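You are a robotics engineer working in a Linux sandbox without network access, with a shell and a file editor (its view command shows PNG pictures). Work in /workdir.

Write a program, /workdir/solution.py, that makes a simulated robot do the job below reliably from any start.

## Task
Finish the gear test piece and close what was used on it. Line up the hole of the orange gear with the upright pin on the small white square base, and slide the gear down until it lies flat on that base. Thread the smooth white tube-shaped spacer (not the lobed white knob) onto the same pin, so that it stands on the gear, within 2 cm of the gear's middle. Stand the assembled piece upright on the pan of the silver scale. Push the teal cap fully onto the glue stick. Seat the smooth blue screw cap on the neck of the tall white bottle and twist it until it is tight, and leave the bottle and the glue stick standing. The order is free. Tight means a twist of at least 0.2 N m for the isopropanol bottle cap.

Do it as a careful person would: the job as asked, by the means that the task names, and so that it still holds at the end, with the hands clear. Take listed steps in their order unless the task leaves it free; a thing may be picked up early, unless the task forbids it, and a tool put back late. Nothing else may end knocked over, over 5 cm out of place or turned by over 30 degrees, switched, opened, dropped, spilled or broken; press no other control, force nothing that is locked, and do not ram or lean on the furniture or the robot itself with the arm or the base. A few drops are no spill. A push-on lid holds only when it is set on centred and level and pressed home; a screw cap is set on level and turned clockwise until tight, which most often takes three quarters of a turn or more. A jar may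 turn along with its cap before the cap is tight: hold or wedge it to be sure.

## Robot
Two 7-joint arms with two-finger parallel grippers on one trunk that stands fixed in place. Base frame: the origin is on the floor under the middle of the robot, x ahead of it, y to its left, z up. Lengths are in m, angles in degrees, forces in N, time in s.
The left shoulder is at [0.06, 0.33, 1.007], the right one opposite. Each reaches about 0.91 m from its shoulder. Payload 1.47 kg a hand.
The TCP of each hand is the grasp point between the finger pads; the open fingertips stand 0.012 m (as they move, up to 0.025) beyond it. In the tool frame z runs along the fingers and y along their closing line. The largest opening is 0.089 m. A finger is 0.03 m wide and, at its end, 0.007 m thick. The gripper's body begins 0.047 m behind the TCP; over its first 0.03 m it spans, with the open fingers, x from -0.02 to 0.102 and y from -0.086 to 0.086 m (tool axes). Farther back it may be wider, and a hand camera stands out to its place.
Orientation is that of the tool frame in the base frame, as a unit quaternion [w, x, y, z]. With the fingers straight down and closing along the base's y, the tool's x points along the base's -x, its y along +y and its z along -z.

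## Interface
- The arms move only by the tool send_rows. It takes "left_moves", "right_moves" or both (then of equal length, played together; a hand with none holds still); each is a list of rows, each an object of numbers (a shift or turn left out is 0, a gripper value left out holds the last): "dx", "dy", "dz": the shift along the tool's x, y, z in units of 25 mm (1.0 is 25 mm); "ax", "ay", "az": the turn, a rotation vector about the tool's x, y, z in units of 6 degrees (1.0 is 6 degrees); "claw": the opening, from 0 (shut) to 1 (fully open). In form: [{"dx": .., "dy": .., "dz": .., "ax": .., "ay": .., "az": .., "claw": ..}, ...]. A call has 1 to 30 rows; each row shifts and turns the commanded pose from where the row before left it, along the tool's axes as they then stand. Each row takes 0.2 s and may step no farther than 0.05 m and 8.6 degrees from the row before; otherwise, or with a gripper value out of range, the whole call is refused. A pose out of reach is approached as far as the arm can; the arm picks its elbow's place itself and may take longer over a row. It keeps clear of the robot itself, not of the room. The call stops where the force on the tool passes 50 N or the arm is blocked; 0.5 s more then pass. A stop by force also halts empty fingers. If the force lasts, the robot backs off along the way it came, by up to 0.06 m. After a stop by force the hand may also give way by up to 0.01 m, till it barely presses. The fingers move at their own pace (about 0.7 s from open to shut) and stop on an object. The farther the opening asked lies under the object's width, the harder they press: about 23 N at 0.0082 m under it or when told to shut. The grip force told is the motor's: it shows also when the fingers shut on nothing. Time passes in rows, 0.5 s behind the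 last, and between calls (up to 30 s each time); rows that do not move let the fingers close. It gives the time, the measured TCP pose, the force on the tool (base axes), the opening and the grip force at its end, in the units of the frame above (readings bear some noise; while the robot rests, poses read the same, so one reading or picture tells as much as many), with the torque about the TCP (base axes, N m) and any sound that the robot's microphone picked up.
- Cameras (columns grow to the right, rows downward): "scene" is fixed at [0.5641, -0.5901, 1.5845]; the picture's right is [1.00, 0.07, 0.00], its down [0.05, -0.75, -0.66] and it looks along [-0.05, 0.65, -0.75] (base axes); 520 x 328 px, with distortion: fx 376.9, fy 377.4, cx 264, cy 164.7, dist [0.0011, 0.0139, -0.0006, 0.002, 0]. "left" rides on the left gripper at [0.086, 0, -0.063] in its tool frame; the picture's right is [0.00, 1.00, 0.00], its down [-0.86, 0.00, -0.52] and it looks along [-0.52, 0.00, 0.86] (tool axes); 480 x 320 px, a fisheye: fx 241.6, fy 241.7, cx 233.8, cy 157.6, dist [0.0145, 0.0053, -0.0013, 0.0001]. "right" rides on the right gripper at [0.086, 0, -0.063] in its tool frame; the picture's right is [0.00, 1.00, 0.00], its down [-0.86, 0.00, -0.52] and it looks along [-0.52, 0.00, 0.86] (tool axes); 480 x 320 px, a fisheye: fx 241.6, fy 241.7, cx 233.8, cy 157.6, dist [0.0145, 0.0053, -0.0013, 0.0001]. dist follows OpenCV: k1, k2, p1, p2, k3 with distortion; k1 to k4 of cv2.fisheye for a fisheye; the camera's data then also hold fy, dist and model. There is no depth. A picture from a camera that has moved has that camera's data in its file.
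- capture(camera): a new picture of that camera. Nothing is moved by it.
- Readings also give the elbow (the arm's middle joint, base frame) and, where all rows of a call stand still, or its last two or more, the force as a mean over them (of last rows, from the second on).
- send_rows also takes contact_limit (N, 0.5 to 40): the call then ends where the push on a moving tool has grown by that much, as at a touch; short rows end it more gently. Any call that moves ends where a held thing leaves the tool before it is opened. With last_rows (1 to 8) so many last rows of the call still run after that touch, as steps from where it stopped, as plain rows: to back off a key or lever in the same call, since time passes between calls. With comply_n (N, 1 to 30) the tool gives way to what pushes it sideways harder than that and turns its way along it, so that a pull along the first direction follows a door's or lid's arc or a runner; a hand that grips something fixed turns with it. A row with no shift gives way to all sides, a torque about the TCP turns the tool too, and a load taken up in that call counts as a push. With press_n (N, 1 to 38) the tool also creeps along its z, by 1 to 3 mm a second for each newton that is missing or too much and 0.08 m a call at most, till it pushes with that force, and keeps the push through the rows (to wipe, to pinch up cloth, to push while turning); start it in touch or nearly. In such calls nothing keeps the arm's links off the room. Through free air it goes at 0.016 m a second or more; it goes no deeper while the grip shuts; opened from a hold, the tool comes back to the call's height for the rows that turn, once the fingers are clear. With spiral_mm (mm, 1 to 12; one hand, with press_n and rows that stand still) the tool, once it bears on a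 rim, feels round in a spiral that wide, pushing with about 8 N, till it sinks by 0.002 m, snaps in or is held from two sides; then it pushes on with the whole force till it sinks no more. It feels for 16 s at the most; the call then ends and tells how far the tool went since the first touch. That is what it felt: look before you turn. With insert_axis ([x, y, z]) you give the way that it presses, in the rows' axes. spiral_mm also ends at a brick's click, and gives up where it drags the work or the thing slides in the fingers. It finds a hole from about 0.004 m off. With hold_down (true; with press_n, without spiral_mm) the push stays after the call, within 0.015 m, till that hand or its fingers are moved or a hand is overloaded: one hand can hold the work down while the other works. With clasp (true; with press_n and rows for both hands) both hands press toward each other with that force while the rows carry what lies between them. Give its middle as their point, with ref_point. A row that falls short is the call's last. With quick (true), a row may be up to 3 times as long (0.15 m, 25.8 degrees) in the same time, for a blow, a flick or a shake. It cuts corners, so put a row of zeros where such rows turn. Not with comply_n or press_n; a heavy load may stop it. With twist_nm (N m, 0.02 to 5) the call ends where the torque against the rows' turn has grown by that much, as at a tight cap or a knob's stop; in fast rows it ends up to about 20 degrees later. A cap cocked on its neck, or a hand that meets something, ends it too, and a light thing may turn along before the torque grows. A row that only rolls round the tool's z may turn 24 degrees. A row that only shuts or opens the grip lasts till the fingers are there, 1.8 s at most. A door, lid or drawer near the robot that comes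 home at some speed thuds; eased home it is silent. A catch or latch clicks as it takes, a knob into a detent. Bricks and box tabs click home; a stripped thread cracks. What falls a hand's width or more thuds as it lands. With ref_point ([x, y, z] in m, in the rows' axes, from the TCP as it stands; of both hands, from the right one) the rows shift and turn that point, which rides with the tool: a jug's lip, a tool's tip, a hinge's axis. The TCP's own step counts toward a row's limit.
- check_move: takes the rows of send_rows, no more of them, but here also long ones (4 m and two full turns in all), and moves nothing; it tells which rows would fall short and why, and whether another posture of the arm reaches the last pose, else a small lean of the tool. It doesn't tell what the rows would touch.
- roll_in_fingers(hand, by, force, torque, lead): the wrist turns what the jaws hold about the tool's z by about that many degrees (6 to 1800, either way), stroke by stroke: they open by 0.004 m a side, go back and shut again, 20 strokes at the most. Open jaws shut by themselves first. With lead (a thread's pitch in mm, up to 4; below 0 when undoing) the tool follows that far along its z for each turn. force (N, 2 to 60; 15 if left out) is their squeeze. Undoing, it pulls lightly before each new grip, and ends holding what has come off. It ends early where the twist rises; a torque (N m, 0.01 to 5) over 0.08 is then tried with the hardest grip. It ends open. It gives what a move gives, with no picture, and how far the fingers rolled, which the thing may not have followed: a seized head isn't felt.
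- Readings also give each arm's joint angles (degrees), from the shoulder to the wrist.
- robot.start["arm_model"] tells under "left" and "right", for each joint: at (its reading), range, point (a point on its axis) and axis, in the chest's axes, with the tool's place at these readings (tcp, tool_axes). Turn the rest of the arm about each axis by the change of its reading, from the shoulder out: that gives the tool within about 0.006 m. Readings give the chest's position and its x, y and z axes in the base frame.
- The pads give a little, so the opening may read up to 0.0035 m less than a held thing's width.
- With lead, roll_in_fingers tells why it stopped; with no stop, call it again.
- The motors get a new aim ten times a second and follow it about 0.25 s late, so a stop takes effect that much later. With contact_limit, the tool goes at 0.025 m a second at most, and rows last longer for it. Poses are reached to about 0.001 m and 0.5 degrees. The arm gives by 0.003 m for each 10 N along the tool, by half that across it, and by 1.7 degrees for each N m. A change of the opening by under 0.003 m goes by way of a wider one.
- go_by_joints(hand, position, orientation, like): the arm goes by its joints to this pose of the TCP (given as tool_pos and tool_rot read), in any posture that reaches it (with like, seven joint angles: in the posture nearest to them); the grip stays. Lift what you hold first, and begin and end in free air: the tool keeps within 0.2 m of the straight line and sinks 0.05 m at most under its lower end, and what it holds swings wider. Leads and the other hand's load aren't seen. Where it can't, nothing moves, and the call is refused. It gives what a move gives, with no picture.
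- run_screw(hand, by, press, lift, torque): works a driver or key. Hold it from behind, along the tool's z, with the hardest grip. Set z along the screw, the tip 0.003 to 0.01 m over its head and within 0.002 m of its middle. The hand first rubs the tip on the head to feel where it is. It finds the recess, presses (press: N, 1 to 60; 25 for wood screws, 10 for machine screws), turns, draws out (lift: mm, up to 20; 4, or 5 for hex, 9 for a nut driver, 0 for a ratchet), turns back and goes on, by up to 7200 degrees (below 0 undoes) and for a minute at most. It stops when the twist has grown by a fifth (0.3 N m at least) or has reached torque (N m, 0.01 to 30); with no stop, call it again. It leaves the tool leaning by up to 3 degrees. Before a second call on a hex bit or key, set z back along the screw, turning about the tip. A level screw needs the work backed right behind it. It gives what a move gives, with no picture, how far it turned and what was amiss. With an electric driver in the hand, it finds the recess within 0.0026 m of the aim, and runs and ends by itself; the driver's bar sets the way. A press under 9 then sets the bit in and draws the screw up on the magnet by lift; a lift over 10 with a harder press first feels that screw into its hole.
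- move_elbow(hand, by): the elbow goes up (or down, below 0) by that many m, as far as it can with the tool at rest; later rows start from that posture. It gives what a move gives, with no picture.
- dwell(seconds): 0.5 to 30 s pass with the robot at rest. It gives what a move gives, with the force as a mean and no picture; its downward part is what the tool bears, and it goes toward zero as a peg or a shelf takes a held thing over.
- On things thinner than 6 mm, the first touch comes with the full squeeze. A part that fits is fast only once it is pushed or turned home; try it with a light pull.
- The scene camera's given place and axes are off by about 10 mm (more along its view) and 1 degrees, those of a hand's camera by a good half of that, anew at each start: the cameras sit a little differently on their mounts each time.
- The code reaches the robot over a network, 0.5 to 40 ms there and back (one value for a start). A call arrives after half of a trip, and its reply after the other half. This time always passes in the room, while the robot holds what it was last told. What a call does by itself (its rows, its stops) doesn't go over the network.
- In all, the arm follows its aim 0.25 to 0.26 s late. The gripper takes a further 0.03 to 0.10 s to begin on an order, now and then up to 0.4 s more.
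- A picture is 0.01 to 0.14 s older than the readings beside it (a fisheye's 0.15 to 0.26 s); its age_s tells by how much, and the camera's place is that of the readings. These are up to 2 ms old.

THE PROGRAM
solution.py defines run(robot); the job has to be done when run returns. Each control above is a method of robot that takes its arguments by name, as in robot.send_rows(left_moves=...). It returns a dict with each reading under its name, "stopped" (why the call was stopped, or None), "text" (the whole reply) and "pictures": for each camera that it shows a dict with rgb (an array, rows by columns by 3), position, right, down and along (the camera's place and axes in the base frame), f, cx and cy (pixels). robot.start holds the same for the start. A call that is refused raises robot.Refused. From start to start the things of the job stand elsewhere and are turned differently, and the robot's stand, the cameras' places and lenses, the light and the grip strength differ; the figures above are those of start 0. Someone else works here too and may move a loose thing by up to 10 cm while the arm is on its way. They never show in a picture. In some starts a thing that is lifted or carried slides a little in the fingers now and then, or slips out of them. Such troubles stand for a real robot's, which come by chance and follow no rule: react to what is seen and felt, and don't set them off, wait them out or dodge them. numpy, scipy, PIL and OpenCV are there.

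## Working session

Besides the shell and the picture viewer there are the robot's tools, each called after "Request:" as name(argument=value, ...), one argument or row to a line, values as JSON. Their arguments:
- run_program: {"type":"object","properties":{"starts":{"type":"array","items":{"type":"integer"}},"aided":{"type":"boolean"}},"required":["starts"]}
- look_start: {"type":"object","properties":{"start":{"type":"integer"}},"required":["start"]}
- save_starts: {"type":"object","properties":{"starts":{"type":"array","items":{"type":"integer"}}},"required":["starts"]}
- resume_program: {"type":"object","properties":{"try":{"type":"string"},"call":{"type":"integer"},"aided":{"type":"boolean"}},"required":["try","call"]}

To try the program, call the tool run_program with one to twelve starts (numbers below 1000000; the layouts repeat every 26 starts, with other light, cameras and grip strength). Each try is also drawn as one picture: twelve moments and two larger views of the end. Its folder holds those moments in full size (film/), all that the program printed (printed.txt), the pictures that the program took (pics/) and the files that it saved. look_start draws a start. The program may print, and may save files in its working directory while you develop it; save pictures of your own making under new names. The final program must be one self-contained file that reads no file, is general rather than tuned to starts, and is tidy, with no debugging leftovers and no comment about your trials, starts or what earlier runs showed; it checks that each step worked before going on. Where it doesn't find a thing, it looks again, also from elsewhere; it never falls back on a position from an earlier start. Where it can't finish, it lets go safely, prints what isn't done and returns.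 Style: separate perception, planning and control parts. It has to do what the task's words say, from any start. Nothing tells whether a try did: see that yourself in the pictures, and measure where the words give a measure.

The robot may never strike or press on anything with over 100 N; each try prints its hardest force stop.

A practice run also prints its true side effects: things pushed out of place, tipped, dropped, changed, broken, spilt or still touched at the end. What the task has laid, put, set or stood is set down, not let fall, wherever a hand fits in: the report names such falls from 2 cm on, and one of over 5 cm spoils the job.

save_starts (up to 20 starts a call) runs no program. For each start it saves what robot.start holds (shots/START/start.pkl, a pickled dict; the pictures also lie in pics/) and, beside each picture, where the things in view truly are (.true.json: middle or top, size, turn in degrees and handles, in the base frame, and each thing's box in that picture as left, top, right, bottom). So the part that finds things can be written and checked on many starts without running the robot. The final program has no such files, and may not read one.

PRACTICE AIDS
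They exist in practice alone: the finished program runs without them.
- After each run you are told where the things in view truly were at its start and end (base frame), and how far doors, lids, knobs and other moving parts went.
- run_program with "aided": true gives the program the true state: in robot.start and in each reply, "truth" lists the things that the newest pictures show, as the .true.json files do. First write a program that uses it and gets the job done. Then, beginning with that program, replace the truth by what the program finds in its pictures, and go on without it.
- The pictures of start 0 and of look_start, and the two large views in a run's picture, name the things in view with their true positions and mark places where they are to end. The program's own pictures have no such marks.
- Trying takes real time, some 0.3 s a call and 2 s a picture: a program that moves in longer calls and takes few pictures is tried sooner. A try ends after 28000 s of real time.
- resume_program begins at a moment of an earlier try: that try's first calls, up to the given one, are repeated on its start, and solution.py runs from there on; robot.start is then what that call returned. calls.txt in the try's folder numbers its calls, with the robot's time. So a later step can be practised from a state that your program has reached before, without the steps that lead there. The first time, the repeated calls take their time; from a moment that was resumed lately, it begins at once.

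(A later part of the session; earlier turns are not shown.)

Request:
run_program(
  starts=[530061,530062,530063,530064,530065,530066,530067,530068,530069,530070,530071,530072],
)

```text
start 530061: the program ran to its end; ended at 352 s after 268 calls; force stops 0; side effects: none; picture: runs/062_start530061/film.png
truly, at the start (base frame, m): printed gear middle [0.414, -0.057, 0.768], turned 134.0 degrees; test axle foot top [0.49, 0.09, 0.767], turned 7.0 degrees; printed spacer middle [0.508, -0.151, 0.772], turned -19.0 degrees; printed test axle middle [0.49, 0.09, 0.782], turned 7.0 degrees; kitchen scale pan top [0.708, -0.1, 0.778], turned -90.0 degrees; glue stick middle [0.323, 0.285, 0.803], turned 1.0 degrees; isopropanol bottle middle [0.365, -0.158, 0.851], turned 69.0 degrees; glue stick cap middle [0.4, 0.28, 0.774], turned -90.0 degrees; isopropanol bottle cap middle [0.45, -0.2, 0.768], turned -90.0 degrees; sponge middle [0.6, 0.19, 0.776]; kitchen scale tare button middle [0.604, -0.155, 0.779], slid to -0.0 (shut 0.0, open 0.002)
truly, at the end (base frame, m): printed gear middle [0.708, -0.1, 0.794], turned -100.0 degrees; test axle foot top [0.708, -0.1, 0.785], turned 20.0 degrees; printed spacer middle [0.708, -0.099, 0.814], turned 144.0 degrees; printed test axle middle [0.708, -0.1, 0.8], turned 20.0 degrees; kitchen scale pan top [0.708, -0.1, 0.778], turned -90.0 degrees; glue stick middle [0.324, 0.285, 0.803], turned 1.0 degrees; isopropanol bottle middle [0.37, -0.157, 0.851], turned 56.0 degrees; glue stick cap middle [0.324, 0.285, 0.842], turned -100.0 degrees; isopropanol bottle cap middle [0.37, -0.157, 0.939], turned -18.0 degrees; sanding block middle [0.585, 0.52, 0.775], turned -95.0 degrees
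truly, parts that move: kitchen scale tare button slides from 0 (shut) to 2 (open) mm: -0 at the start, -0 to -0 on the way, -0 at the end
Done: the test piece, assembled and on the scale
Done: the cap on the glue stick
Done: the cap tight on the bottle

start 530062: the program ran to its end; ended at 402 s after 298 calls; force stops 0; side effects: none; picture: runs/062_start530062/film.png
truly, at the start (base frame, m): printed gear middle [0.572, 0.132, 0.768], turned 91.0 degrees; test axle foot top [0.624, -0.076, 0.767], turned -74.0 degrees; printed spacer middle [0.447, 0.176, 0.772], turned 162.0 degrees; printed test axle middle [0.624, -0.076, 0.782], turned -74.0 degrees; kitchen scale pan top [0.808, -0.1, 0.778], turned -90.0 degrees; glue stick middle [0.413, 0.102, 0.803], turned 135.0 degrees; isopropanol bottle middle [0.587, -0.285, 0.851], turned 164.0 degrees; isopropanol bottle cap middle [0.55, -0.2, 0.768], turned -90.0 degrees
truly, at the end (base frame, m): printed gear middle [0.809, -0.102, 0.794], turned 102.0 degrees; test axle foot top [0.809, -0.102, 0.785], turned -70.0 degrees; printed spacer middle [0.81, -0.101, 0.814], turned -124.0 degrees; printed test axle middle [0.809, -0.102, 0.8], turned -70.0 degrees; kitchen scale pan top [0.808, -0.1, 0.778], turned -90.0 degrees; glue stick middle [0.415, 0.101, 0.803], turned 135.0 degrees; isopropanol bottle middle [0.587, -0.287, 0.851], turned 151.0 degrees; isopropanol bottle cap middle [0.587, -0.287, 0.939], turned 14.0 degrees
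truly, parts that move: kitchen scale tare button slides from 0 (shut) to 2 (open) mm: -0 at the start, -0 to -0 on the way, -0 at the end; filament dryer key slides from 0 (shut) to 3 (open) mm: -0 at the start, -0 to -0 on the way, -0 at the end
Done: the test piece, assembled and on the scale
Done: the cap on the glue stick
Done: the cap tight on the bottle

start 530063: the program ran to its end; ended at 322 s after 233 calls; force stops 0; side effects: none; picture: runs/062_start530063/film.png
truly, at the start (base frame, m): printed gear middle [0.515, 0.195, 0.768], turned -104.0 degrees; test axle foot top [0.578, -0.022, 0.767], turned 98.0 degrees; printed spacer middle [0.372, -0.197, 0.772], turned 132.0 degrees; printed test axle middle [0.578, -0.022, 0.782], turned 98.0 degrees; kitchen scale pan top [0.758, -0.1, 0.778], turned -90.0 degrees; glue stick middle [0.414, 0.387, 0.803], turned -96.0 degrees; isopropanol bottle middle [0.454, 0.068, 0.851], turned 177.0 degrees; glue stick cap middle [0.45, 0.28, 0.774], turned -90.0 degrees; isopropanol bottle cap middle [0.5, -0.2, 0.768], turned -90.0 degrees; usb stick middle [0.625, 0.34, 0.764], turned -70.0 degrees; sponge middle [0.65, 0.19, 0.776]; kitchen scale tare button middle [0.654, -0.155, 0.779], slid to -0.0 (shut 0.0, open 0.002)
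truly, at the end (base frame, m): printed gear middle [0.758, -0.098, 0.794], turned -44.0 degrees; test axle foot top [0.758, -0.099, 0.785], turned 110.0 degrees; printed spacer middle [0.759, -0.098, 0.814], turned 112.0 degrees; printed test axle middle [0.758, -0.099, 0.8], turned 110.0 degrees; kitchen scale pan top [0.758, -0.1, 0.778], turned -90.0 degrees; glue stick middle [0.417, 0.387, 0.803], turned -95.0 degrees; isopropanol bottle middle [0.459, 0.069, 0.851], turned 156.0 degrees; glue stick cap middle [0.417, 0.387, 0.842], turned -70.0 degrees
truly, parts that move: kitchen scale tare button slides from 0 (shut) to 2 (open) mm: -0 at the start, -0 to -0 on the way, -0 at the end
Done: the test piece, assembled and on the scale
Done: the cap on the glue stick
Done: the cap tight on the bottle

start 530064: the program ran to its end; ended at 394 s after 288 calls; force stops 0; side effects: none; picture: runs/062_start530064/film.png
truly, at the start (base frame, m): printed gear middle [0.42, 0.335, 0.768], turned 47.0 degrees; test axle foot top [0.517, 0.055, 0.767], turned -71.0 degrees; printed spacer middle [0.475, 0.171, 0.772], turned 0.0 degrees; printed test axle middle [0.517, 0.055, 0.782], turned -71.0 degrees; kitchen scale pan top [0.758, -0.15, 0.778], turned -90.0 degrees; glue stick middle [0.557, 0.437, 0.803], turned -29.0 degrees; isopropanol bottle middle [0.516, -0.122, 0.851], turned -15.0 degrees; glue stick cap middle [0.45, 0.23, 0.774], turned -90.0 degrees; usb stick middle [0.625, 0.29, 0.764], turned -70.0 degrees; sponge middle [0.65, 0.14, 0.776]
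truly, at the end (base frame, m): printed gear middle [0.75, -0.151, 0.794], turned 10.0 degrees; test axle foot top [0.749, -0.15, 0.785], turned -80.0 degrees; printed spacer middle [0.75, -0.152, 0.814], turned -3.0 degrees; printed test axle middle [0.749, -0.15, 0.8], turned -80.0 degrees; kitchen scale pan top [0.758, -0.15, 0.778], turned -90.0 degrees; glue stick middle [0.558, 0.437, 0.803], turned -29.0 degrees; isopropanol bottle middle [0.515, -0.122, 0.851], turned -29.0 degrees; glue stick cap middle [0.558, 0.437, 0.842], turned -70.0 degrees
truly, parts that move: kitchen scale tare button slides from 0 (shut) to 2 (open) mm: -0 at the start, -0 to -0 on the way, -0 at the end
Trouble: the move was stopped: stopped in row 7 (right hand): the held thing left the tool; the commanded pose is now the measured one
Trouble: the move was stopped: stopped in row 8 (right hand): the held thing left the tool; the commanded pose is now the measured one
Done: the test piece, assembled and on the scale
Done: the cap on the glue stick
Done: the cap tight on the bottle

start 530065: the program ran to its end; ended at 370 s after 266 calls; force stops 0; side effects: none; picture: runs/062_start530065/film.png
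truly, at the start (base frame, m): printed gear middle [0.423, 0.166, 0.768], turned 164.0 degrees; test axle foot top [0.529, 0.194, 0.767], turned -167.0 degrees; printed spacer middle [0.487, 0.024, 0.772], turned -154.0 degrees; printed test axle middle [0.529, 0.194, 0.782], turned -167.0 degrees; kitchen scale pan top [0.808, -0.1, 0.778], turned -90.0 degrees; glue stick middle [0.615, 0.402, 0.803], turned 127.0 degrees; isopropanol bottle middle [0.606, 0.068, 0.851], turned -7.0 degrees; isopropanol bottle cap middle [0.55, -0.2, 0.768], turned -90.0 degrees; glue stick cap middle [0.5, 0.28, 0.774], turned -90.0 degrees
truly, at the end (base frame, m): printed gear middle [0.787, -0.1, 0.794], turned 174.0 degrees; test axle foot top [0.788, -0.101, 0.785], turned -160.0 degrees; printed spacer middle [0.788, -0.1, 0.814], turned -137.0 degrees; printed test axle middle [0.788, -0.101, 0.8], turned -160.0 degrees; kitchen scale pan top [0.808, -0.1, 0.778], turned -90.0 degrees; glue stick middle [0.616, 0.402, 0.803], turned 127.0 degrees; isopropanol bottle middle [0.605, 0.067, 0.851], turned -26.0 degrees; glue stick cap middle [0.616, 0.402, 0.842], turned -69.0 degrees
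truly, parts that move: kitchen scale tare button slides from 0 (shut) to 2 (open) mm: -0 at the start, -0 to -0 on the way, -0 at the end
Done: the test piece, assembled and on the scale
Done: the cap on the glue stick
Done: the cap tight on the bottle

start 530066: the program ran to its end; ended at 365 s after 260 calls; force stops 0; side effects: none; picture: runs/062_start530066/film.png
truly, at the start (base frame, m): printed gear middle [0.586, 0.338, 0.768], turned 48.0 degrees; test axle foot top [0.608, 0.24, 0.767], turned 79.0 degrees; printed spacer middle [0.453, -0.016, 0.772], turned -115.0 degrees; printed test axle middle [0.608, 0.24, 0.782], turned 79.0 degrees; kitchen scale pan top [0.808, -0.15, 0.778], turned -90.0 degrees; glue stick middle [0.421, 0.057, 0.803], turned 123.0 degrees; isopropanol bottle middle [0.584, -0.008, 0.851], turned 64.0 degrees; glue stick cap middle [0.5, 0.23, 0.774], turned -90.0 degrees; isopropanol bottle cap middle [0.55, -0.25, 0.768], turned -90.0 degrees; usb stick middle [0.675, 0.29, 0.764], turned -70.0 degrees; sponge middle [0.7, 0.14, 0.776]
truly, at the end (base frame, m): printed gear middle [0.798, -0.149, 0.794], turned -142.0 degrees; test axle foot top [0.799, -0.15, 0.785], turned -170.0 degrees; printed spacer middle [0.8, -0.149, 0.814], turned 56.0 degrees; printed test axle middle [0.799, -0.15, 0.8], turned -170.0 degrees; kitchen scale pan top [0.808, -0.15, 0.778], turned -90.0 degrees; glue stick middle [0.422, 0.057, 0.803], turned 123.0 degrees; isopropanol bottle middle [0.587, -0.01, 0.851], turned 54.0 degrees
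truly, parts that move: kitchen scale tare button slides from 0 (shut) to 2 (open) mm: -0 at the start, -0 to -0 on the way, -0 at the end
Done: the test piece, assembled and on the scale
Done: the cap on the glue stick
Done: the cap tight on the bottle

start 530067: the program ran to its end; ended at 1071 s after 767 calls; force stops 0; side effects: axle stand was dropped, not set down; picture: runs/062_start530067/film.png
truly, at the start (base frame, m): printed gear middle [0.357, -0.059, 0.768], turned 46.0 degrees; test axle foot top [0.363, 0.187, 0.767], turned 150.0 degrees; printed spacer middle [0.336, 0.017, 0.772], turned 40.0 degrees; printed test axle middle [0.363, 0.187, 0.782], turned 150.0 degrees; kitchen scale pan top [0.708, -0.1, 0.778], turned -90.0 degrees; glue stick middle [0.443, 0.156, 0.803], turned -55.0 degrees; isopropanol bottle middle [0.384, -0.254, 0.851], turned -177.0 degrees; glue stick cap middle [0.4, 0.28, 0.774], turned -90.0 degrees; sponge middle [0.6, 0.19, 0.776]; usb stick middle [0.575, 0.34, 0.764], turned -70.0 degrees; isopropanol bottle cap middle [0.45, -0.2, 0.768], turned -90.0 degrees; peeled brim middle [0.685, 0.235, 0.76], turned -162.0 degrees; slipped failed print middle [0.71, 0.112, 0.774], turned -90.0 degrees
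truly, at the end (base frame, m): printed gear middle [0.537, -0.106, 0.768], turned -100.0 degrees; test axle foot top [0.381, 0.082, 0.767], turned 130.0 degrees; printed spacer middle [0.536, -0.106, 0.788], turned -64.0 degrees; printed test axle middle [0.381, 0.082, 0.782], turned 130.0 degrees; kitchen scale pan top [0.708, -0.1, 0.778], turned -90.0 degrees; glue stick middle [0.444, 0.155, 0.803], turned -55.0 degrees; isopropanol bottle middle [0.385, -0.253, 0.851], turned 157.0 degrees; isopropanol bottle cap middle [0.385, -0.253, 0.939], turned 82.0 degrees; sanding block middle [0.585, 0.52, 0.775], turned -95.0 degrees
truly, parts that move: kitchen scale tare button slides from 0 (shut) to 2 (open) mm: -0 at the start, -0 to -0 on the way, -0 at the end
Trouble: the move was stopped: stopped in row 7 (right hand): the held thing left the tool; the commanded pose is now the measured one
Trouble: the move was stopped: stopped in row 28 (right hand): the held thing left the tool; the commanded pose is now the measured one
Trouble: the axle is nowhere to be seen
Trouble: the axle is nowhere to be seen
Trouble: the axle is nowhere to be seen
Trouble: the axle is nowhere to be seen
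Trouble: the axle is nowhere to be seen
Trouble: the axle is nowhere to be seen
Trouble: the axle is nowhere to be seen
Trouble: the axle is nowhere to be seen
Trouble: the axle is nowhere to be seen
Trouble: the axle is nowhere to be seen
Not done: the test piece, assembled and on the scale
Done: the cap on the glue stick
Done: the cap tight on the bottle

start 530068: the program ran to its end; ended at 326 s after 237 calls; force stops 0; side effects: none; picture: runs/062_start530068/film.png
truly, at the start (base frame, m): printed gear middle [0.314, 0.218, 0.768], turned 77.0 degrees; test axle foot top [0.369, -0.002, 0.767], turned 164.0 degrees; printed spacer middle [0.375, -0.147, 0.772], turned -66.0 degrees; printed test axle middle [0.369, -0.002, 0.782], turned 164.0 degrees; kitchen scale pan top [0.708, -0.1, 0.778], turned -90.0 degrees; glue stick middle [0.465, 0.281, 0.803], turned 130.0 degrees; isopropanol bottle middle [0.505, 0.074, 0.851], turned 135.0 degrees; glue stick cap middle [0.4, 0.28, 0.774], turned -90.0 degrees; sponge middle [0.6, 0.19, 0.776]; usb stick middle [0.575, 0.34, 0.764], turned -70.0 degrees; isopropanol bottle cap middle [0.45, -0.2, 0.768], turned -90.0 degrees; kitchen scale tare button middle [0.604, -0.155, 0.779], slid to -0.0 (shut 0.0, open 0.002); peeled brim middle [0.685, 0.235, 0.76], turned -162.0 degrees
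truly, at the end (base frame, m): printed gear middle [0.709, -0.101, 0.794], turned -6.0 degrees; test axle foot top [0.708, -0.101, 0.785], turned 110.0 degrees; printed spacer middle [0.708, -0.1, 0.814], turned -90.0 degrees; printed test axle middle [0.708, -0.101, 0.8], turned 110.0 degrees; kitchen scale pan top [0.708, -0.1, 0.778], turned -90.0 degrees; glue stick middle [0.466, 0.281, 0.803], turned 130.0 degrees; isopropanol bottle middle [0.507, 0.075, 0.851], turned 118.0 degrees; glue stick cap middle [0.466, 0.281, 0.842], turned -140.0 degrees; sanding block middle [0.585, 0.52, 0.775], turned -95.0 degrees
truly, parts that move: kitchen scale tare button slides from 0 (shut) to 2 (open) mm: -0 at the start, -0 to -0 on the way, -0 at the end
Done: the test piece, assembled and on the scale
Done: the cap on the glue stick
Done: the cap tight on the bottle

start 530069: the program ran to its end; ended at 367 s after 276 calls; force stops 0; side effects: none; picture: runs/062_start530069/film.png
truly, at the start (base frame, m): printed gear middle [0.497, 0.416, 0.768], turned 60.0 degrees; test axle foot top [0.503, 0.179, 0.767], turned 168.0 degrees; printed spacer middle [0.601, 0.244, 0.772], turned -96.0 degrees; printed test axle middle [0.503, 0.179, 0.782], turned 168.0 degrees; kitchen scale pan top [0.808, -0.05, 0.778], turned -90.0 degrees; glue stick middle [0.416, 0.241, 0.803], turned 43.0 degrees; isopropanol bottle middle [0.519, -0.059, 0.851], turned 49.0 degrees; isopropanol bottle cap middle [0.55, -0.15, 0.768], turned -90.0 degrees; glue stick cap middle [0.5, 0.33, 0.774], turned -90.0 degrees
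truly, at the end (base frame, m): printed gear middle [0.806, -0.051, 0.794], turned 100.0 degrees; test axle foot top [0.806, -0.051, 0.785], turned 110.0 degrees; printed spacer middle [0.807, -0.051, 0.814], turned -149.0 degrees; printed test axle middle [0.806, -0.051, 0.8], turned 110.0 degrees; kitchen scale pan top [0.808, -0.05, 0.778], turned -90.0 degrees; glue stick middle [0.416, 0.241, 0.803], turned 43.0 degrees; isopropanol bottle middle [0.523, -0.058, 0.851], turned 36.0 degrees; glue stick cap middle [0.416, 0.241, 0.842], turned -100.0 degrees
truly, parts that move: kitchen scale tare button slides from 0 (shut) to 2 (open) mm: -0 at the start, -0 to -0 on the way, -0 at the end
Done: the test piece, assembled and on the scale
Done: the cap on the glue stick
Done: the cap tight on the bottle

start 530070: the program ran to its end; ended at 349 s after 257 calls; force stops 0; side effects: none; picture: runs/062_start530070/film.png
truly, at the start (base frame, m): printed gear middle [0.368, 0.149, 0.768], turned -73.0 degrees; test axle foot top [0.491, 0.086, 0.767], turned -77.0 degrees; printed spacer middle [0.594, -0.053, 0.772], turned 19.0 degrees; printed test axle middle [0.491, 0.086, 0.782], turned -77.0 degrees; kitchen scale pan top [0.758, -0.1, 0.778], turned -90.0 degrees; glue stick middle [0.516, 0.366, 0.803], turned 64.0 degrees; isopropanol bottle middle [0.397, -0.188, 0.851], turned -21.0 degrees; glue stick cap middle [0.45, 0.28, 0.774], turned -90.0 degrees; isopropanol bottle cap middle [0.5, -0.2, 0.768], turned -90.0 degrees
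truly, at the end (base frame, m): printed gear middle [0.757, -0.099, 0.794], turned -35.0 degrees; test axle foot top [0.757, -0.099, 0.785], turned -70.0 degrees; printed spacer middle [0.756, -0.098, 0.814], turned 65.0 degrees; printed test axle middle [0.757, -0.099, 0.8], turned -70.0 degrees; kitchen scale pan top [0.758, -0.1, 0.778], turned -90.0 degrees; glue stick middle [0.518, 0.366, 0.803], turned 64.0 degrees; isopropanol bottle middle [0.4, -0.189, 0.851], turned -31.0 degrees; glue stick cap middle [0.518, 0.366, 0.842], turned -90.0 degrees; isopropanol bottle cap middle [0.4, -0.189, 0.939], turned -113.0 degrees
truly, parts that move: kitchen scale tare button slides from 0 (shut) to 2 (open) mm: -0 at the start, -0 to -0 on the way, -0 at the end
Done: the test piece, assembled and on the scale
Done: the cap on the glue stick
Done: the cap tight on the bottle

start 530071: the program ran to its end; ended at 350 s after 260 calls; force stops 0; side effects: none; picture: runs/062_start530071/film.png
truly, at the start (base frame, m): printed gear middle [0.476, 0.055, 0.768], turned 52.0 degrees; test axle foot top [0.577, -0.087, 0.767], turned -180.0 degrees; printed spacer middle [0.444, -0.098, 0.772], turned 84.0 degrees; printed test axle middle [0.577, -0.087, 0.782], turned -180.0 degrees; kitchen scale pan top [0.758, -0.1, 0.778], turned -90.0 degrees; glue stick middle [0.356, 0.316, 0.803], turned 117.0 degrees; isopropanol bottle middle [0.421, -0.222, 0.851], turned 130.0 degrees; glue stick cap middle [0.45, 0.28, 0.774], turned -90.0 degrees; isopropanol bottle cap middle [0.5, -0.2, 0.768], turned -90.0 degrees
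truly, at the end (base frame, m): printed gear middle [0.756, -0.098, 0.794], turned 107.0 degrees; test axle foot top [0.757, -0.099, 0.785], turned -160.0 degrees; printed spacer middle [0.756, -0.098, 0.814], turned 165.0 degrees; printed test axle middle [0.757, -0.099, 0.8], turned -160.0 degrees; kitchen scale pan top [0.758, -0.1, 0.778], turned -90.0 degrees; glue stick middle [0.357, 0.316, 0.803], turned 117.0 degrees; isopropanol bottle middle [0.422, -0.223, 0.851], turned 99.0 degrees; glue stick cap middle [0.357, 0.316, 0.842], turned -70.0 degrees; isopropanol bottle cap middle [0.422, -0.223, 0.939], turned 14.0 degrees
truly, parts that move: kitchen scale tare button slides from 0 (shut) to 2 (open) mm: -0 at the start, -0 to -0 on the way, -0 at the end
Done: the test piece, assembled and on the scale
Done: the cap on the glue stick
Done: the cap tight on the bottle

start 530072: the program ran to its end; ended at 340 s after 249 calls; force stops 0; side effects: none; picture: runs/062_start530072/film.png
truly, at the start (base frame, m): printed gear middle [0.466, -0.018, 0.768], turned -25.0 degrees; test axle foot top [0.572, 0.039, 0.767], turned 95.0 degrees; printed spacer middle [0.403, 0.17, 0.772], turned -49.0 degrees; printed test axle middle [0.572, 0.039, 0.782], turned 95.0 degrees; kitchen scale pan top [0.758, -0.1, 0.778], turned -90.0 degrees; glue stick middle [0.528, 0.274, 0.803], turned 171.0 degrees; isopropanol bottle middle [0.495, -0.309, 0.851], turned 74.0 degrees; glue stick cap middle [0.45, 0.28, 0.774], turned -90.0 degrees; isopropanol bottle cap middle [0.5, -0.2, 0.768], turned -90.0 degrees; sponge middle [0.65, 0.19, 0.776]
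truly, at the end (base frame, m): printed gear middle [0.759, -0.1, 0.794], turned -16.0 degrees; test axle foot top [0.759, -0.099, 0.785], turned 110.0 degrees; printed spacer middle [0.758, -0.101, 0.814], turned -45.0 degrees; printed test axle middle [0.759, -0.099, 0.8], turned 110.0 degrees; kitchen scale pan top [0.758, -0.1, 0.778], turned -90.0 degrees; glue stick middle [0.53, 0.274, 0.803], turned 171.0 degrees; isopropanol bottle middle [0.498, -0.308, 0.851], turned 62.0 degrees; isopropanol bottle cap middle [0.498, -0.308, 0.939], turned 46.0 degrees; glue stick cap middle [0.53, 0.274, 0.842], turned -61.0 degrees
truly, parts that move: kitchen scale tare button slides from 0 (shut) to 2 (open) mm: -0 at the start, -0 to -0 on the way, -0 at the end
Done: the test piece, assembled and on the scale
Done: the cap on the glue stick
Done: the cap tight on the bottle
```

View /workdir/runs/062_start530067/film.png

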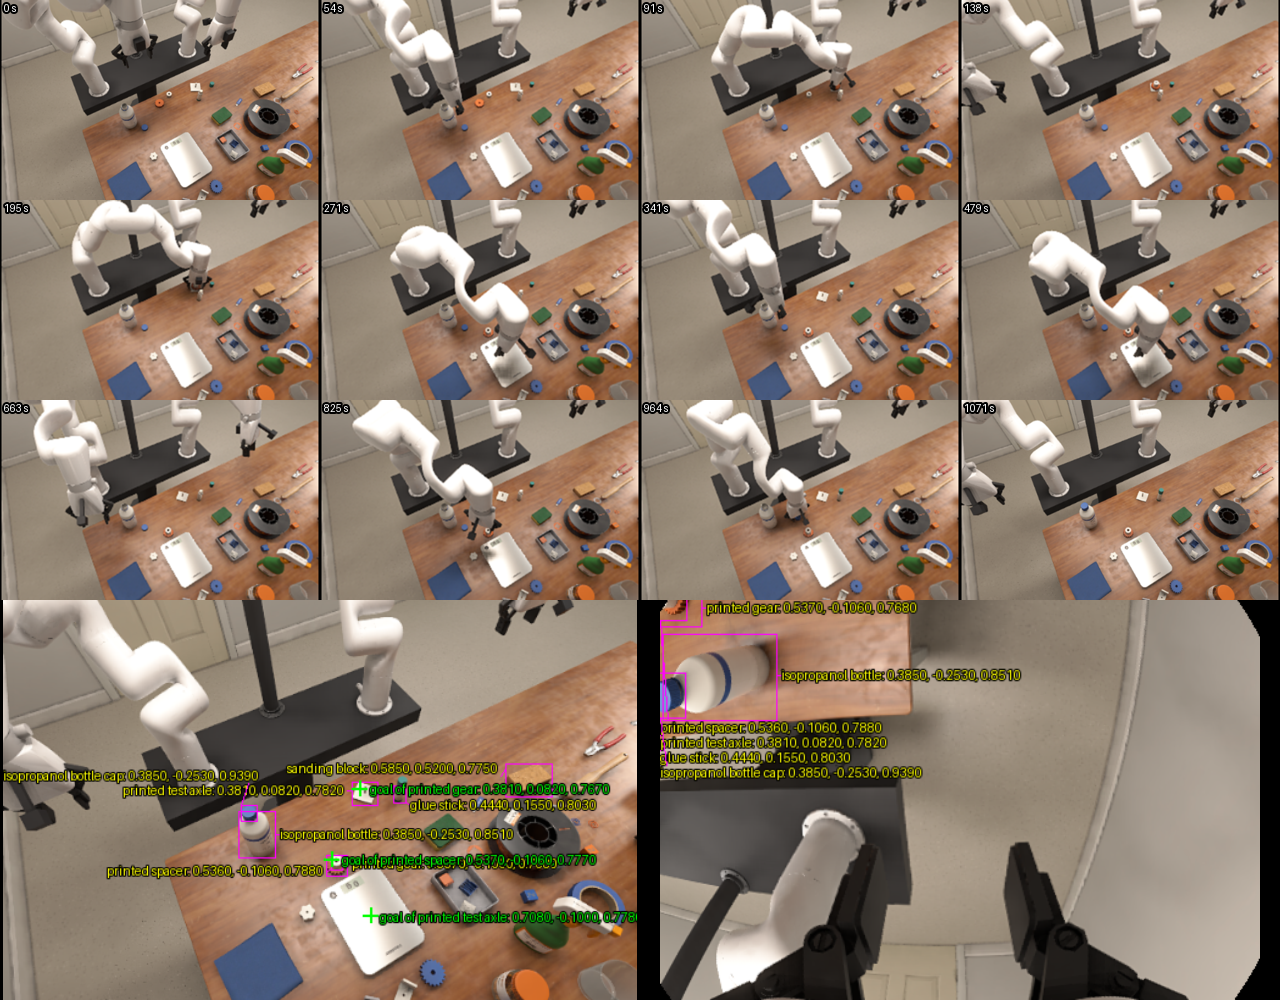

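```bash
cd /workdir; cat src/p4_job.py
```

```text
# --------------------------------------------------------------------------------------
# Skills: looking for things, going to them, picking them up and putting them down
# --------------------------------------------------------------------------------------

FREE_STEP, CARRY_STEP = 0.035, 0.018

# A move that is to end at a touch aims this far beyond it.
OVERSHOOT = 0.01

# The fingers are asked to stop wider than the gear, so that a base that slips from them
# does not leave them closed on the parts above it.
BASE_GRIP = 0.0555


class Skills:
    def __init__(self, robot):
        self.start = robot.start
        self.arms = Arms(robot)
        self.cameras = Cameras()
        self.scene = self.planner = None
        self.loads = dict.fromkeys(HANDS)
        self.doubtful = set(SHAPES)

    # ---- looking ----

    def view(self, hand):
        return self.cameras.view(hand, self.arms.picture(hand), self.arms.opening(hand))

    def tour(self, ahead):
        views = []
        for poses in zip(*(survey_poses(hand, ahead) for hand in HANDS)):
            self.arms.move({hand: [pose] for hand, pose in zip(HANDS, poses)})
            views += [self.view(hand) for hand in HANDS]
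        return views

    def survey(self):
        """Calibrate the cameras and find all things, with a second round for any not found."""
        views = [self.cameras.view(hand, self.start["pictures"][hand], FULL_OPENING)
                 for hand in HANDS]
        views += self.tour(0.0)
        scene = Scene(self.cameras.calibrate(views))
        names = sorted(SHAPES, key=lambda name: name != "scale")
        missing = [name for name in names if not scene.recognise(name, views)]
        if missing:
            views += self.tour(-0.06)
            missing = [name for name in missing if not scene.recognise(name, views)]
        scene.bench = Bench(scene, views)
        self.scene, self.planner, self.doubtful = scene, Planner(scene), set(missing)

    def observe(self, hand, name):
        """Measure the thing from where the hand is; returns the view, or None if it has gone."""
        view, load = self.view(hand), self.loads[hand]
        covers = [solid(load.name, load.place_at(self.arms.pose(hand)).foot)] if load else []
        place, quality = self.scene.locate(name, view, covers)
        if quality < GOOD_FIT:
            return None
        self.scene.move(name, place)
        return view

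    def expect(self, hand, name, tolerance=0.004):
        """See that the thing stands where it is thought to."""
        place, quality = self.scene.locate(name, self.view(hand))
        astray = level_distance(place.foot, self.scene.places[name].foot)
        if quality < FAIR_FIT or astray > tolerance:
            self.doubtful.add(name)
            raise Trouble(f"the {name} is not where it should be")

    def search(self, name):
        """Look for the thing from three sides of its last place, and then all over the bench."""
        self.doubtful.add(name)
        if not (name in self.scene.places and self.search_nearby(name)):
            self.unload()
            for hand in HANDS:
                self.park(hand)
            views = self.tour(0.02)
            if not self.scene.recognise(name, views):
                self.search_askew(name, views)
                raise Trouble(f"the {name} is nowhere to be seen")
        self.doubtful -= set(self.scene.pile(name))

    def search_nearby(self, name):
        foot, views = self.scene.confirmed.get(name, self.scene.places[name].foot), []
        hand = max(nearest_first(foot), key=lambda hand: bool(self.loads[hand]))
        self.park(other_hand(hand))
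        height = max(self.scene.height + 0.18, self.scene.top(name) + 0.09)
        for pose in search_poses(hand, np.array([*foot[:2], height])):
            self.travel(hand, self.planner.lifted_clear(pose, self.loads[hand]))
            views.append(self.view(hand))
            if len(views) > 1 and self.scene.recognise(name, views, foot):
                return True
        self.search_askew(name, views, foot)
        return False

    def search_askew(self, name, views, near=None):
        """If the views show that the top of the thing's pile is askew, begin to put that right."""
        part = self.scene.pile(name)[-1]
        pinned = part in PINNED_ATTITUDES and self.scene.seated(part)
        attitudes = (PINNED_ATTITUDES if pinned else LOOSE_ATTITUDES).get(part, ())
        askew = self.scene.find_askew(part, views, near, attitudes)
        if askew and pinned:
            self.draw_from_scale(askew.middle)
        elif askew:
            self.stand_up(askew)

    # ---- moving ----

    def nearest_hands(self, name):
        foot = self.scene.places[name].foot
        return sorted(HANDS, key=lambda hand: level_distance(self.arms.pose(hand).point, foot))

    def holding(self, hand):
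        return self.arms.holds(hand, self.loads[hand].width)

    def go(self, hand, route):
        """Follow the waypoints, more slowly with a load, and see that the load is still held."""
        load = self.loads[hand]
        self.arms.move({hand: route}, CARRY_STEP if load else FREE_STEP)
        if load and not self.holding(hand):
            raise Trouble(f"the {load.name} slipped from the fingers")

    def travel(self, hand, goal):
        start, opening = self.arms.pose(hand), self.arms.opening(hand)
        self.go(hand, self.planner.way(hand, start, goal, opening, self.loads[hand]))

    def park(self, hand):
        """Take the hand out of the way, and an empty hand's arm back into its usual posture."""
        if np.linalg.norm(self.arms.pose(hand).point - parking_pose(hand).point) > 0.02:
            self.travel(hand, parking_pose(hand))
            if not self.loads[hand] and self.arms.has_drifted(hand):
                self.arms.swing_to(hand, parking_pose(hand))

    def rise(self, hand, height):
        pose = self.arms.pose(hand)
        if pose.point[2] < height:
            self.arms.play({hand: self.arms.rows(hand, [pose.at_height(height)], CARRY_STEP)})

    def untangle(self):
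        """Take an arm that is in an awkward posture high over the bench and out of it."""
        for hand in filter(self.arms.is_tangled, HANDS):
            self.rise(hand, parking_pose(hand).point[2])
            self.arms.swing_to(hand, parking_pose(hand))

    def approach(self, hand, name, plan, tolerance=0.006):
        """Go and look at the thing until it is where the plan expects; returns pose and view."""
        for _ in range(4):
            poses, expected = plan(), self.scene.places[name].foot
            if not poses:
                raise Trouble(f"the {hand} hand cannot get at the {name}")
            self.travel(hand, poses[1])
            view = self.observe(hand, name)
            if view is None:
                self.scene.refuted[name].append(expected)
                self.search(name)
            elif level_distance(self.scene.places[name].foot, expected) < tolerance:
                return poses[0], view
        raise Trouble(f"the {name} is not where it was seen")

    def confirm(self, hand, name):
        """Step back and see that the thing stands where it was put, by the top of its pile."""
        uppermost = self.scene.pile(name)[-1]
        below = fingertip_length(self.arms.opening(hand))
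        look = look_pose(self.arms.pose(hand), self.scene.top(uppermost), below)
        self.arms.play({hand: self.arms.rows(hand, [look])})
        self.expect(hand, uppermost, 0.008)

    # ---- picking up and putting down ----

    def descend(self, hand, pose, slack, beyond=0.0):
        """Feel down to the pose or so far beyond it; returns whether the hand touched there."""
        touched = self.arms.feel_towards(hand, pose.shifted(-UP * beyond))
        if touched and self.arms.height_over(hand, pose) > slack:
            self.planner.balked.append(pose)
            self.rise(hand, self.arms.pose(hand).point[2] + 0.02)
            raise Trouble(f"the {hand} hand met something on its way down")
        return touched

    def shut_on(self, hand, name, width):
        self.arms.set_opening(hand, BASE_GRIP if name == "axle" else 0.0)
        if not self.arms.holds(hand, width):
            self.arms.set_opening(hand, wide_opening(name))
            self.rise(hand, self.arms.pose(hand).point[2] + 0.05)
            raise Trouble(f"the fingers missed the {name}")

    def pick(self, hand, name, tilt=0.0, wanted_spin=180.0):
        self.park(other_hand(hand))
        self.arms.set_opening(hand, wide_opening(name))
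        plan = partial(self.planner.grasp, hand, name, tilt, wanted_spin)
        grasp, view = self.approach(hand, name, plan)
        if self.scene.is_upside_down(name, view):
            self.stand_up(Askew(name, self.scene.middle(name), 0.0, UPSIDE_DOWN))
        self.grip(hand, name, grasp)
        if name in SEATS:
            self.loads[hand] = measure_load(self.loads[hand], self.view(hand))

    def grip(self, hand, name, planned):
        """From the look pose, go down on the thing and shut the fingers on it."""
        arms, scene = self.arms, self.scene
        place, yaw = scene.places[name], planned.yaw
        if name == "axle":
            yaw += (place.yaw - yaw + 45) % 90 - 45
        grasp = grasp_pose(name, place.foot, yaw, planned.tilt).at_height(planned.point[2])
        hover = grasp.at_height(max(map(scene.top, scene.pile(name))) + 0.03)
        self.go(hand, [grasp.at_height(arms.pose(hand).point[2]), hover])
        self.expect(hand, name)
        if name == "axle":
            grasp = self.feel_for_ground(hand, grasp)
        else:
            self.descend(hand, grasp, 0.003)
        arms.settle(hand, grasp)
        self.shut_on(hand, name, SHAPES[name].grip_width)
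        load = Load.taken(name, place, arms.pose(hand))
        self.loads[hand] = replace(load, foot=load.foot * [1, 0, 1])
        scene.carried = set(scene.pile(name))

    def feel_for_ground(self, hand, grasp):
        """The grasp at which the shut fingertips just clear the ground beside the thin base."""
        swing = fingertip_length(BASE_SIDE) - fingertip_length(self.arms.opening(hand))
        touch = grasp.shifted(swing * grasp.axes[:, 2])
        self.go(hand, [grasp.shifted(UP * 0.012)])
        if not self.descend(hand, touch, 0.003, OVERSHOOT):
            raise Trouble("the fingers did not find the ground beside the axle")
        return grasp.shifted(UP * (self.arms.height_over(hand, touch) + 0.0005))

    def release(self, hand, foot):
        """Open the fingers, note where the load now stands and lift the hand clear of it."""
        load, pose = self.loads[hand], self.arms.pose(hand)
        self.arms.set_opening(hand, wide_opening(load.name))
        self.loads[hand], self.scene.carried = None, set()
        self.scene.move(load.name, Place(foot, load.place_at(pose).yaw))
        self.rise(hand, max(map(self.scene.top, self.scene.pile(load.name))) + 0.035)

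    def ground_under_load(self, hand):
        return self.scene.ground(self.loads[hand].place_at(self.arms.pose(hand)).foot)

    def set_down(self, hand, pose):
        """Lower the load until the ground bears it, let go, and see that it stands."""
        name = self.loads[hand].name
        self.go(hand, [pose.at_height(self.arms.pose(hand).point[2]), pose.shifted(UP * 0.012)])
        if not self.descend(hand, pose, 0.008, OVERSHOOT):
            raise Trouble(f"the {name} did not come down on the ground")
        self.release(hand, self.ground_under_load(hand))
        self.confirm(hand, name)

    def put_aside(self, hand, hands, above=CARRY_ABOVE):
        """Put the load down on the nearest roomy spot that these hands reach."""
        near = self.ground_under_load(hand)
        pose = self.planner.resting_pose(hand, self.loads[hand], near, hands)
        self.travel(hand, pose.shifted(UP * above))
        self.set_down(hand, pose)

    def unload(self):
        for hand in HANDS:
            if self.loads[hand]:
                self.put_aside(hand, [hand])

    def pinch(self, hand, name, grasp, width):
        """Take a part that does not stand as usual, by feel."""
        self.park(other_hand(hand))
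        self.arms.set_opening(hand, wide_opening(name))
        self.travel(hand, grasp.shifted(UP * 0.05))
        self.descend(hand, grasp, 0.005)
        self.arms.settle(hand, grasp.at_height(self.arms.pose(hand).point[2]))
        self.shut_on(hand, name, width)

    def stand_up(self, askew):
        """Turn a part that is askew by up to a quarter turn towards upright, on a free spot."""
        name = askew.name
        self.doubtful.add(name)
        self.scene.places[name] = Place(askew.middle - UP * SHAPES[name].height / 2)
        self.scene.confirmed[name] = self.scene.ground(askew.middle)
        self.unload()
        plan = self.planner.righting(askew)
        if not plan:
            self.make_room(name)
            raise Trouble(f"room had to be made at the {name}")
        hand, grasp, load = plan
        self.pinch(hand, name, grasp, load.width)
        self.loads[hand], self.scene.carried = load, {name}
        self.put_aside(hand, HANDS, 0.04)
        raise Trouble(f"the {name} had to be stood up")

    def draw_from_scale(self, middle):
        """Free a piece that leans on the scale or stands too near it, by its spacer's middle."""
        self.doubtful.add("axle")
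        self.scene.move("axle", Place(self.scene.ground(middle)))
        self.unload()
        plan = self.planner.drag(middle)
        if not plan:
            raise Trouble("no hand can get at the spacer")
        hand, grasp, end = plan
        self.pinch(hand, "spacer", grasp, SHAPES["spacer"].grip_width)
        self.arms.feel_towards(hand, end)
        self.arms.set_opening(hand, wide_opening("spacer"))
        self.rise(hand, grasp.point[2] + 0.05)
        raise Trouble("the piece had to be drawn away from the scale")

    def make_room(self, name, stuck=()):
        other = self.planner.hindrance(name, stuck)
        if not other:
            raise Trouble(f"no hand can get at the {name}")
        self.relocate(other, (*stuck, name))

    def relocate(self, name, stuck=()):
        """Move the thing to where both hands reach it, or else something that is in its way."""
        self.unload()
        places = self.scene.places
        choice = self.planner.one_handed(name, lambda hand, load: True, TILTS)
        if choice:
            self.pick(choice[0], name, choice[1])
            self.put_aside(choice[0], HANDS)
        elif (name == "axle" and self.scene.seated("spacer") and "scale" in places
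              and 0.0 < self.scene.beside("scale", places["axle"].foot) < DRAG_GAP - 0.02):
            self.draw_from_scale(self.scene.middle("spacer"))
        else:
            self.make_room(name, stuck)

    def fetch(self, name, deliver, tilts=(0.0,)):
        """Get the thing into a hand that can deliver it, moving it nearer first if need be."""
        for hand, load in self.loads.items():
            if load and load.name == name and name not in self.doubtful and deliver(hand, load):
                return hand
        self.unload()
        for _ in range(3):
            choice = self.planner.one_handed(name, deliver, tilts)
            if choice:
                self.pick(choice[0], name, choice[1])
                return choice[0]
            self.relocate(name)
        raise Trouble(f"no hand can deliver the {name}")

    def note_lost_loads(self):
        for hand, load in self.loads.items():
            if load and not self.holding(hand):
                self.doubtful.add(load.name)
                self.release(hand, self.ground_under_load(hand))


# --------------------------------------------------------------------------------------
# The job: every step is looked at beforehand, checked afterwards and tried again if need be
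# --------------------------------------------------------------------------------------

ATTEMPTS = 12

# A part that sticks is tried again along a spiral, which reaches this far from the aim.
PECKS = [share * heading(137.5 * count) for count, share in enumerate(np.linspace(0.0, 1.0, 15))]
PECK_REACH = {"gear": 0.004, "spacer": 0.004, "glue cap": 0.0022, "bottle cap": 0.0028}
SLIDE_PUSH, GLUE_CAP_PUSH = 5.0, 11.0
TIGHT_TWIST = 0.3
THREAD_START, FULL_SPIN = 100.0, 300.0


class Job(Skills):
    def __init__(self, robot):
        super().__init__(robot)
        self.holder = None

    # ---- putting a part on its carrier ----

    def bring_over_carrier(self, part, usable=lambda hand: True):
        """Fetch the part and line it up; returns the hand and the pose at which it will be home."""
        def deliver(hand, load):
            return self.planner.seating(hand, load) and usable(hand)

        carrier, nominal = SEATS[part][0], Load.taken(part, Place(UP), grasp_pose(part, UP, 0.0))
        if not any(deliver(hand, nominal) for hand in HANDS):
            self.relocate(carrier)
        hand = self.fetch(part, deliver)
        pose, view = self.approach(hand, carrier,
                                   lambda: self.planner.seating(hand, self.loads[hand]))
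        self.loads[hand] = measure_load(self.loads[hand], view)
        home = self.loads[hand].pose_for(self.scene.seat(part), pose.yaw)
        self.go(hand, [home.at_height(self.arms.pose(hand).point[2]), self.over_rim(part, home)])
        self.loads[hand] = measure_load(self.loads[hand], self.view(hand))
        return hand, self.loads[hand].pose_for(self.scene.seat(part), pose.yaw)

    @staticmethod
    def over_rim(part, home):
        carrier, height = SEATS[part]
        return home.shifted(UP * (SHAPES[carrier].height - height + 0.005))

    def lower_home(self, hand, home, slack):
        """Feel the load down its carrier, trying again close by wherever it sticks."""
        arms, part = self.arms, self.loads[hand].name
        for peck in PECKS:
            aim = home.shifted(PECK_REACH[part] * peck)
            arms.settle(hand, self.over_rim(part, aim))
            if not arms.feel_towards(hand, aim.shifted(-UP * OVERSHOOT)):
                self.doubtful.add(SEATS[part][0])
                raise Trouble(f"there is nothing under the {part}")
            inside = arms.height_over(hand, self.over_rim(part, home)) < -0.009
            if inside and arms.height_over(hand, home) > slack:
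                arms.press(hand, SLIDE_PUSH)
            if not self.holding(hand):
                raise Trouble(f"the {part} slipped from the fingers")
            if arms.height_over(hand, home) <= slack:
                return
            self.go(hand, [arms.pose(hand).at_height(self.over_rim(part, home).point[2])])
        self.unload()
        raise Trouble(f"the {part} does not go onto the {SEATS[part][0]}")

    def leave_seated(self, hand):
        part = self.loads[hand].name
        self.release(hand, self.scene.seat(part))
        self.confirm(hand, part)

    # ---- the test piece ----

    def finish_piece(self):
        scene = self.scene
        for part in ("gear", "spacer"):
            if not scene.seated(part):
                hand, home = self.bring_over_carrier(part)
                self.lower_home(hand, home, 0.0035)
                self.leave_seated(hand)
        if scene.carried or level_distance(scene.places["axle"].foot, scene.pan()) > 0.035:
            hand = self.fetch("axle", self.planner.weighing, TILTS)
            pose, _ = self.approach(hand, "scale",
                                    lambda: self.planner.weighing(hand, self.loads[hand]), 0.015)
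            self.set_down(hand, pose)
        for part in ("gear", "spacer"):
            if not scene.seated(part):
                raise Trouble(f"the {part} has come off the pin")

    # ---- the glue stick ----

    def take_seated(self, part, hands, wanted_spin=180.0):
        for hand in hands:
            if self.planner.grasp(hand, part, 0.0, wanted_spin):
                self.pick(hand, part, 0.0, wanted_spin)
                return hand
        raise Trouble(f"no hand can get at the {part}")

    def cap_glue_stick(self):
        arms = self.arms
        if self.scene.seated("glue cap"):
            hand = self.take_seated("glue cap", self.nearest_hands("glue stick"))
            home = arms.pose(hand)
        else:
            hand, home = self.bring_over_carrier("glue cap")
            self.lower_home(hand, home, 0.005)
        arms.press(hand, SLIDE_PUSH)
        snapped = arms.press(hand, GLUE_CAP_PUSH) or arms.press(hand, 1.6 * GLUE_CAP_PUSH)
        if not snapped and arms.height_over(hand, home) > 0.002:
            raise Trouble("the glue cap did not go home")
        self.leave_seated(hand)

    # ---- the bottle ----

    def hold_bottle(self, hand):
        """Take the bottle's body from the side, while the other hand's camera watches its cap."""
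        arms = self.arms
        arms.set_opening(hand, FULL_OPENING)
        for hold, run_in in self.planner.holds(hand):
            above = run_in.shifted(-0.03 * heading(hold.yaw)).at_height(hold.point[2] + 0.08)
            route = [above.at_height(above.point[2] + 0.05), above, run_in]
            if arms.can_follow(hand, route + [hold]):
                break
        else:
            raise Trouble("no hand can hold the bottle")
        self.holder = (hand, route[::-1])
        arms.move({hand: route})
        self.expect(other_hand(hand), "bottle cap")
        touched = arms.feel_towards(hand, hold)
        if touched and level_distance(arms.pose(hand).point, hold.point) > 0.004:
            raise Trouble("the fingers met the bottle")
        arms.set_opening(hand, 0.0)
        if not arms.holds(hand, 2 * SHAPES["bottle"].radius):
            raise Trouble("the fingers missed the bottle")

    def free_bottle(self):
        if self.holder:
            (hand, route), self.holder = self.holder, None
            self.arms.set_opening(hand, FULL_OPENING)
            self.arms.move({hand: route + [parking_pose(hand)]}, 0.025)

    def turn_cap(self, hand, angle):
        """Turn clockwise about the bottle's axis, pressing lightly; returns whether it got hard."""
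        start, axis = self.arms.pose(hand), self.scene.places["bottle"].foot
        angle = min(angle, spin(hand, start) - SPIN_RANGE[0])
        route = [Pose(axis + yaw_turn(-turn) @ (start.point - axis), start.yaw - turn)
                 for turn in np.arange(7.0, angle, 7.0)]
        return bool(route and self.arms.play({hand: self.arms.rows(hand, route)},
                                             press_n=SLIDE_PUSH, twist_nm=TIGHT_TWIST))

    def bears_twist(self, hand):
        """Wind on a little at a time; returns whether the cap holds well over the twist asked."""
        for _ in range(8):
            self.arms.wind(hand, 0.5)
            if self.arms.twist(hand) > TIGHT_TWIST:
                return True
        return False

    def cap_bottle(self):
        def usable(hand):
            return self.planner.holds(other_hand(hand))

        def plan(hand):
            return self.planner.grasp(hand, "bottle cap", 0.0, FULL_SPIN)

        if not self.scene.seated("bottle cap"):
            hand, home = self.bring_over_carrier("bottle cap", usable)
            self.lower_home(hand, home, 0.005)
            self.turn_cap(hand, THREAD_START)
            self.leave_seated(hand)
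        hands = [hand for hand in self.nearest_hands("bottle") if plan(hand) and usable(hand)]
        if not hands:
            self.relocate("bottle")
            raise Trouble("the bottle had to be moved to be held")
        hand = hands[0]
        self.park(other_hand(hand))
        self.arms.set_opening(hand, wide_opening("bottle cap"))
        for _ in range(4):
            if not self.holder:
                self.approach(hand, "bottle cap", lambda: plan(hand))
                self.hold_bottle(other_hand(hand))
            self.grip(hand, "bottle cap", self.approach(hand, "bottle cap", lambda: plan(hand))[0])
            tight = self.turn_cap(hand, 360.0) and self.bears_twist(hand)
            self.release(hand, self.scene.seat("bottle cap"))
            if tight:
                self.free_bottle()
                return self.confirm(hand, "bottle cap")
        raise Trouble("the bottle cap does not get tight")

    # ---- the whole ----

    def recover(self):
        """Let go of what stands by itself, and take note of anything that has been lost."""
        for hand, load in self.loads.items():
            if load and self.scene.seated(load.name):
                self.release(hand, self.scene.seat(load.name))
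        self.free_bottle()
        self.note_lost_loads()
        self.untangle()

    def attempt(self, step, things):
        """Try a step until it works; after repeated trouble all its things are sought anew."""
        for count in range(ATTEMPTS):
            try:
                self.recover()
                if count and count % 3 == 0:
                    self.doubtful |= set(things)
                for name in things:
                    if name in self.doubtful and name not in self.scene.carried:
                        self.search(name)
                step()
                return True
            except Trouble as trouble:
                print(f"Trouble: {trouble}")
        return False

    def withdraw(self):
        """Put down whatever is still held and take both hands out of the way."""
        for action in (self.recover, self.unload, *(partial(self.park, hand) for hand in HANDS)):
            try:
                action()
            except Trouble as trouble:
                print(f"Trouble: {trouble}")

    def run(self):
        steps = (("the test piece, assembled and on the scale", self.finish_piece,
                  ("scale", "axle", "gear", "spacer")),
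                 ("the cap on the glue stick", self.cap_glue_stick, ("glue cap", "glue stick")),
                 ("the cap tight on the bottle", self.cap_bottle, ("bottle cap", "bottle")))
        if not self.attempt(self.survey, ()):
            print("Nothing is done, as the bench could not be surveyed")
            return
        for title, step, things in steps:
            print(f"{'Done' if self.attempt(step, things) else 'Not done'}: {title}")
        self.withdraw()


def run(robot):
    Job(robot).run()
```

```bash
cd /workdir; sed -n 1,175p runs/062_start530067/calls.txt | cut -c1-170; ls runs/062_start530067/pics | wc -l
```

```text
1 1.9 s send_rows
2 2.9 s dwell
3 2.9 s capture
4 4.0 s dwell
5 4.0 s capture
6 6.1 s send_rows
7 7.1 s dwell
8 7.1 s capture
9 8.1 s dwell
10 8.1 s capture
11 10.0 s send_rows
12 11.0 s dwell
13 11.0 s capture
14 12.0 s dwell
15 12.0 s capture
16 14.2 s send_rows
17 15.2 s dwell
18 15.2 s capture
19 16.2 s dwell
20 16.2 s capture
21 17.7 s send_rows
22 18.7 s dwell
23 18.7 s capture
24 19.7 s dwell
25 19.7 s capture
26 22.1 s send_rows
27 23.1 s dwell
28 23.1 s capture
29 24.1 s dwell
30 24.1 s capture
31 26.8 s send_rows
32 27.8 s dwell
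33 27.8 s capture
34 28.8 s dwell
35 28.8 s capture
36 53.6 s send_rows
37 54.7 s send_rows
38 60.5 s send_rows
39 61.5 s dwell
40 61.5 s capture
41 62.9 s send_rows
42 63.9 s dwell
43 63.9 s capture
44 66.2 s send_rows
45 67.1 s send_rows
46 68.0 s send_rows
47 69.0 s send_rows
48 69.8 s send_rows
49 70.8 s send_rows
50 72.4 s send_rows
51 73.4 s dwell
52 73.4 s capture
53 78.2 s send_rows
54 79.2 s dwell
55 79.2 s capture
56 81.1 s send_rows
57 82.1 s dwell
58 82.1 s capture
59 83.0 s send_rows
60 84.0 s send_rows
61 84.9 s send_rows
62 85.8 s send_rows
63 86.7 s send_rows
64 90.7 s send_rows
65 91.8 s send_rows
66 93.1 s send_rows
67 94.2 s send_rows
68 95.3 s dwell
69 95.3 s capture
70 101.2 s send_rows
71 102.3 s send_rows
72 106.9 s send_rows
73 107.9 s dwell
74 107.9 s capture
75 109.2 s send_rows
76 110.2 s dwell
77 110.2 s capture
78 112.8 s send_rows
79 113.7 s send_rows
80 114.6 s send_rows
81 116.0 s send_rows
82 117.0 s dwell
83 117.0 s capture
84 121.5 s send_rows
85 122.5 s dwell
86 122.5 s capture
87 124.3 s send_rows
88 125.4 s dwell
89 125.4 s capture
90 126.3 s send_rows
91 127.2 s send_rows
92 130.0 s send_rows
93 130.9 s send_rows
94 132.0 s send_rows
95 133.2 s send_rows
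96 134.2 s dwell
97 134.2 s capture
98 137.7 s send_rows
99 138.7 s send_rows
100 144.4 s send_rows
101 145.4 s dwell
102 145.4 s capture
103 146.8 s send_rows
104 147.8 s dwell
105 147.8 s capture
106 149.0 s send_rows
107 151.2 s send_rows
108 152.1 s send_rows
109 153.0 s send_rows
110 154.7 s send_rows
111 156.7 s send_rows
112 157.6 s send_rows
113 158.5 s send_rows
114 164.2 s send_rows
115 168.2 s send_rows
116 169.2 s dwell
117 169.2 s capture
118 172.7 s send_rows
119 173.7 s dwell
120 173.7 s capture
121 178.2 s send_rows
122 178.9 s send_rows
123 184.7 s send_rows
124 185.7 s dwell
125 185.7 s capture
126 187.1 s send_rows
127 188.1 s dwell
128 188.1 s capture
129 189.3 s send_rows
130 191.3 s send_rows
131 192.2 s send_rows
132 193.1 s send_rows
133 194.0 s send_rows
134 194.9 s send_rows
135 195.8 s send_rows
136 196.9 s send_rows
137 203.1 s send_rows
138 204.1 s send_rows
139 204.9 s send_rows
140 207.5 s send_rows
141 208.5 s dwell
142 208.5 s capture
143 212.0 s send_rows
144 213.0 s dwell
145 213.0 s capture
146 218.7 s send_rows
147 219.7 s dwell
148 219.7 s capture
149 225.6 s send_rows
150 230.1 s send_rows
151 231.1 s dwell
152 231.1 s capture
153 232.2 s dwell
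154 232.2 s capture
155 234.3 s send_rows
156 235.3 s dwell
157 235.3 s capture
158 236.3 s dwell
159 236.3 s capture
160 238.2 s send_rows
161 239.2 s dwell
162 239.2 s capture
163 240.2 s dwell
164 240.2 s capture
165 242.3 s send_rows
166 243.4 s dwell
167 243.4 s capture
168 244.4 s dwell
169 244.4 s capture
170 245.9 s send_rows
171 246.9 s dwell
172 246.9 s capture
173 247.9 s dwell
174 247.9 s capture
175 250.1 s send_rows
464
```

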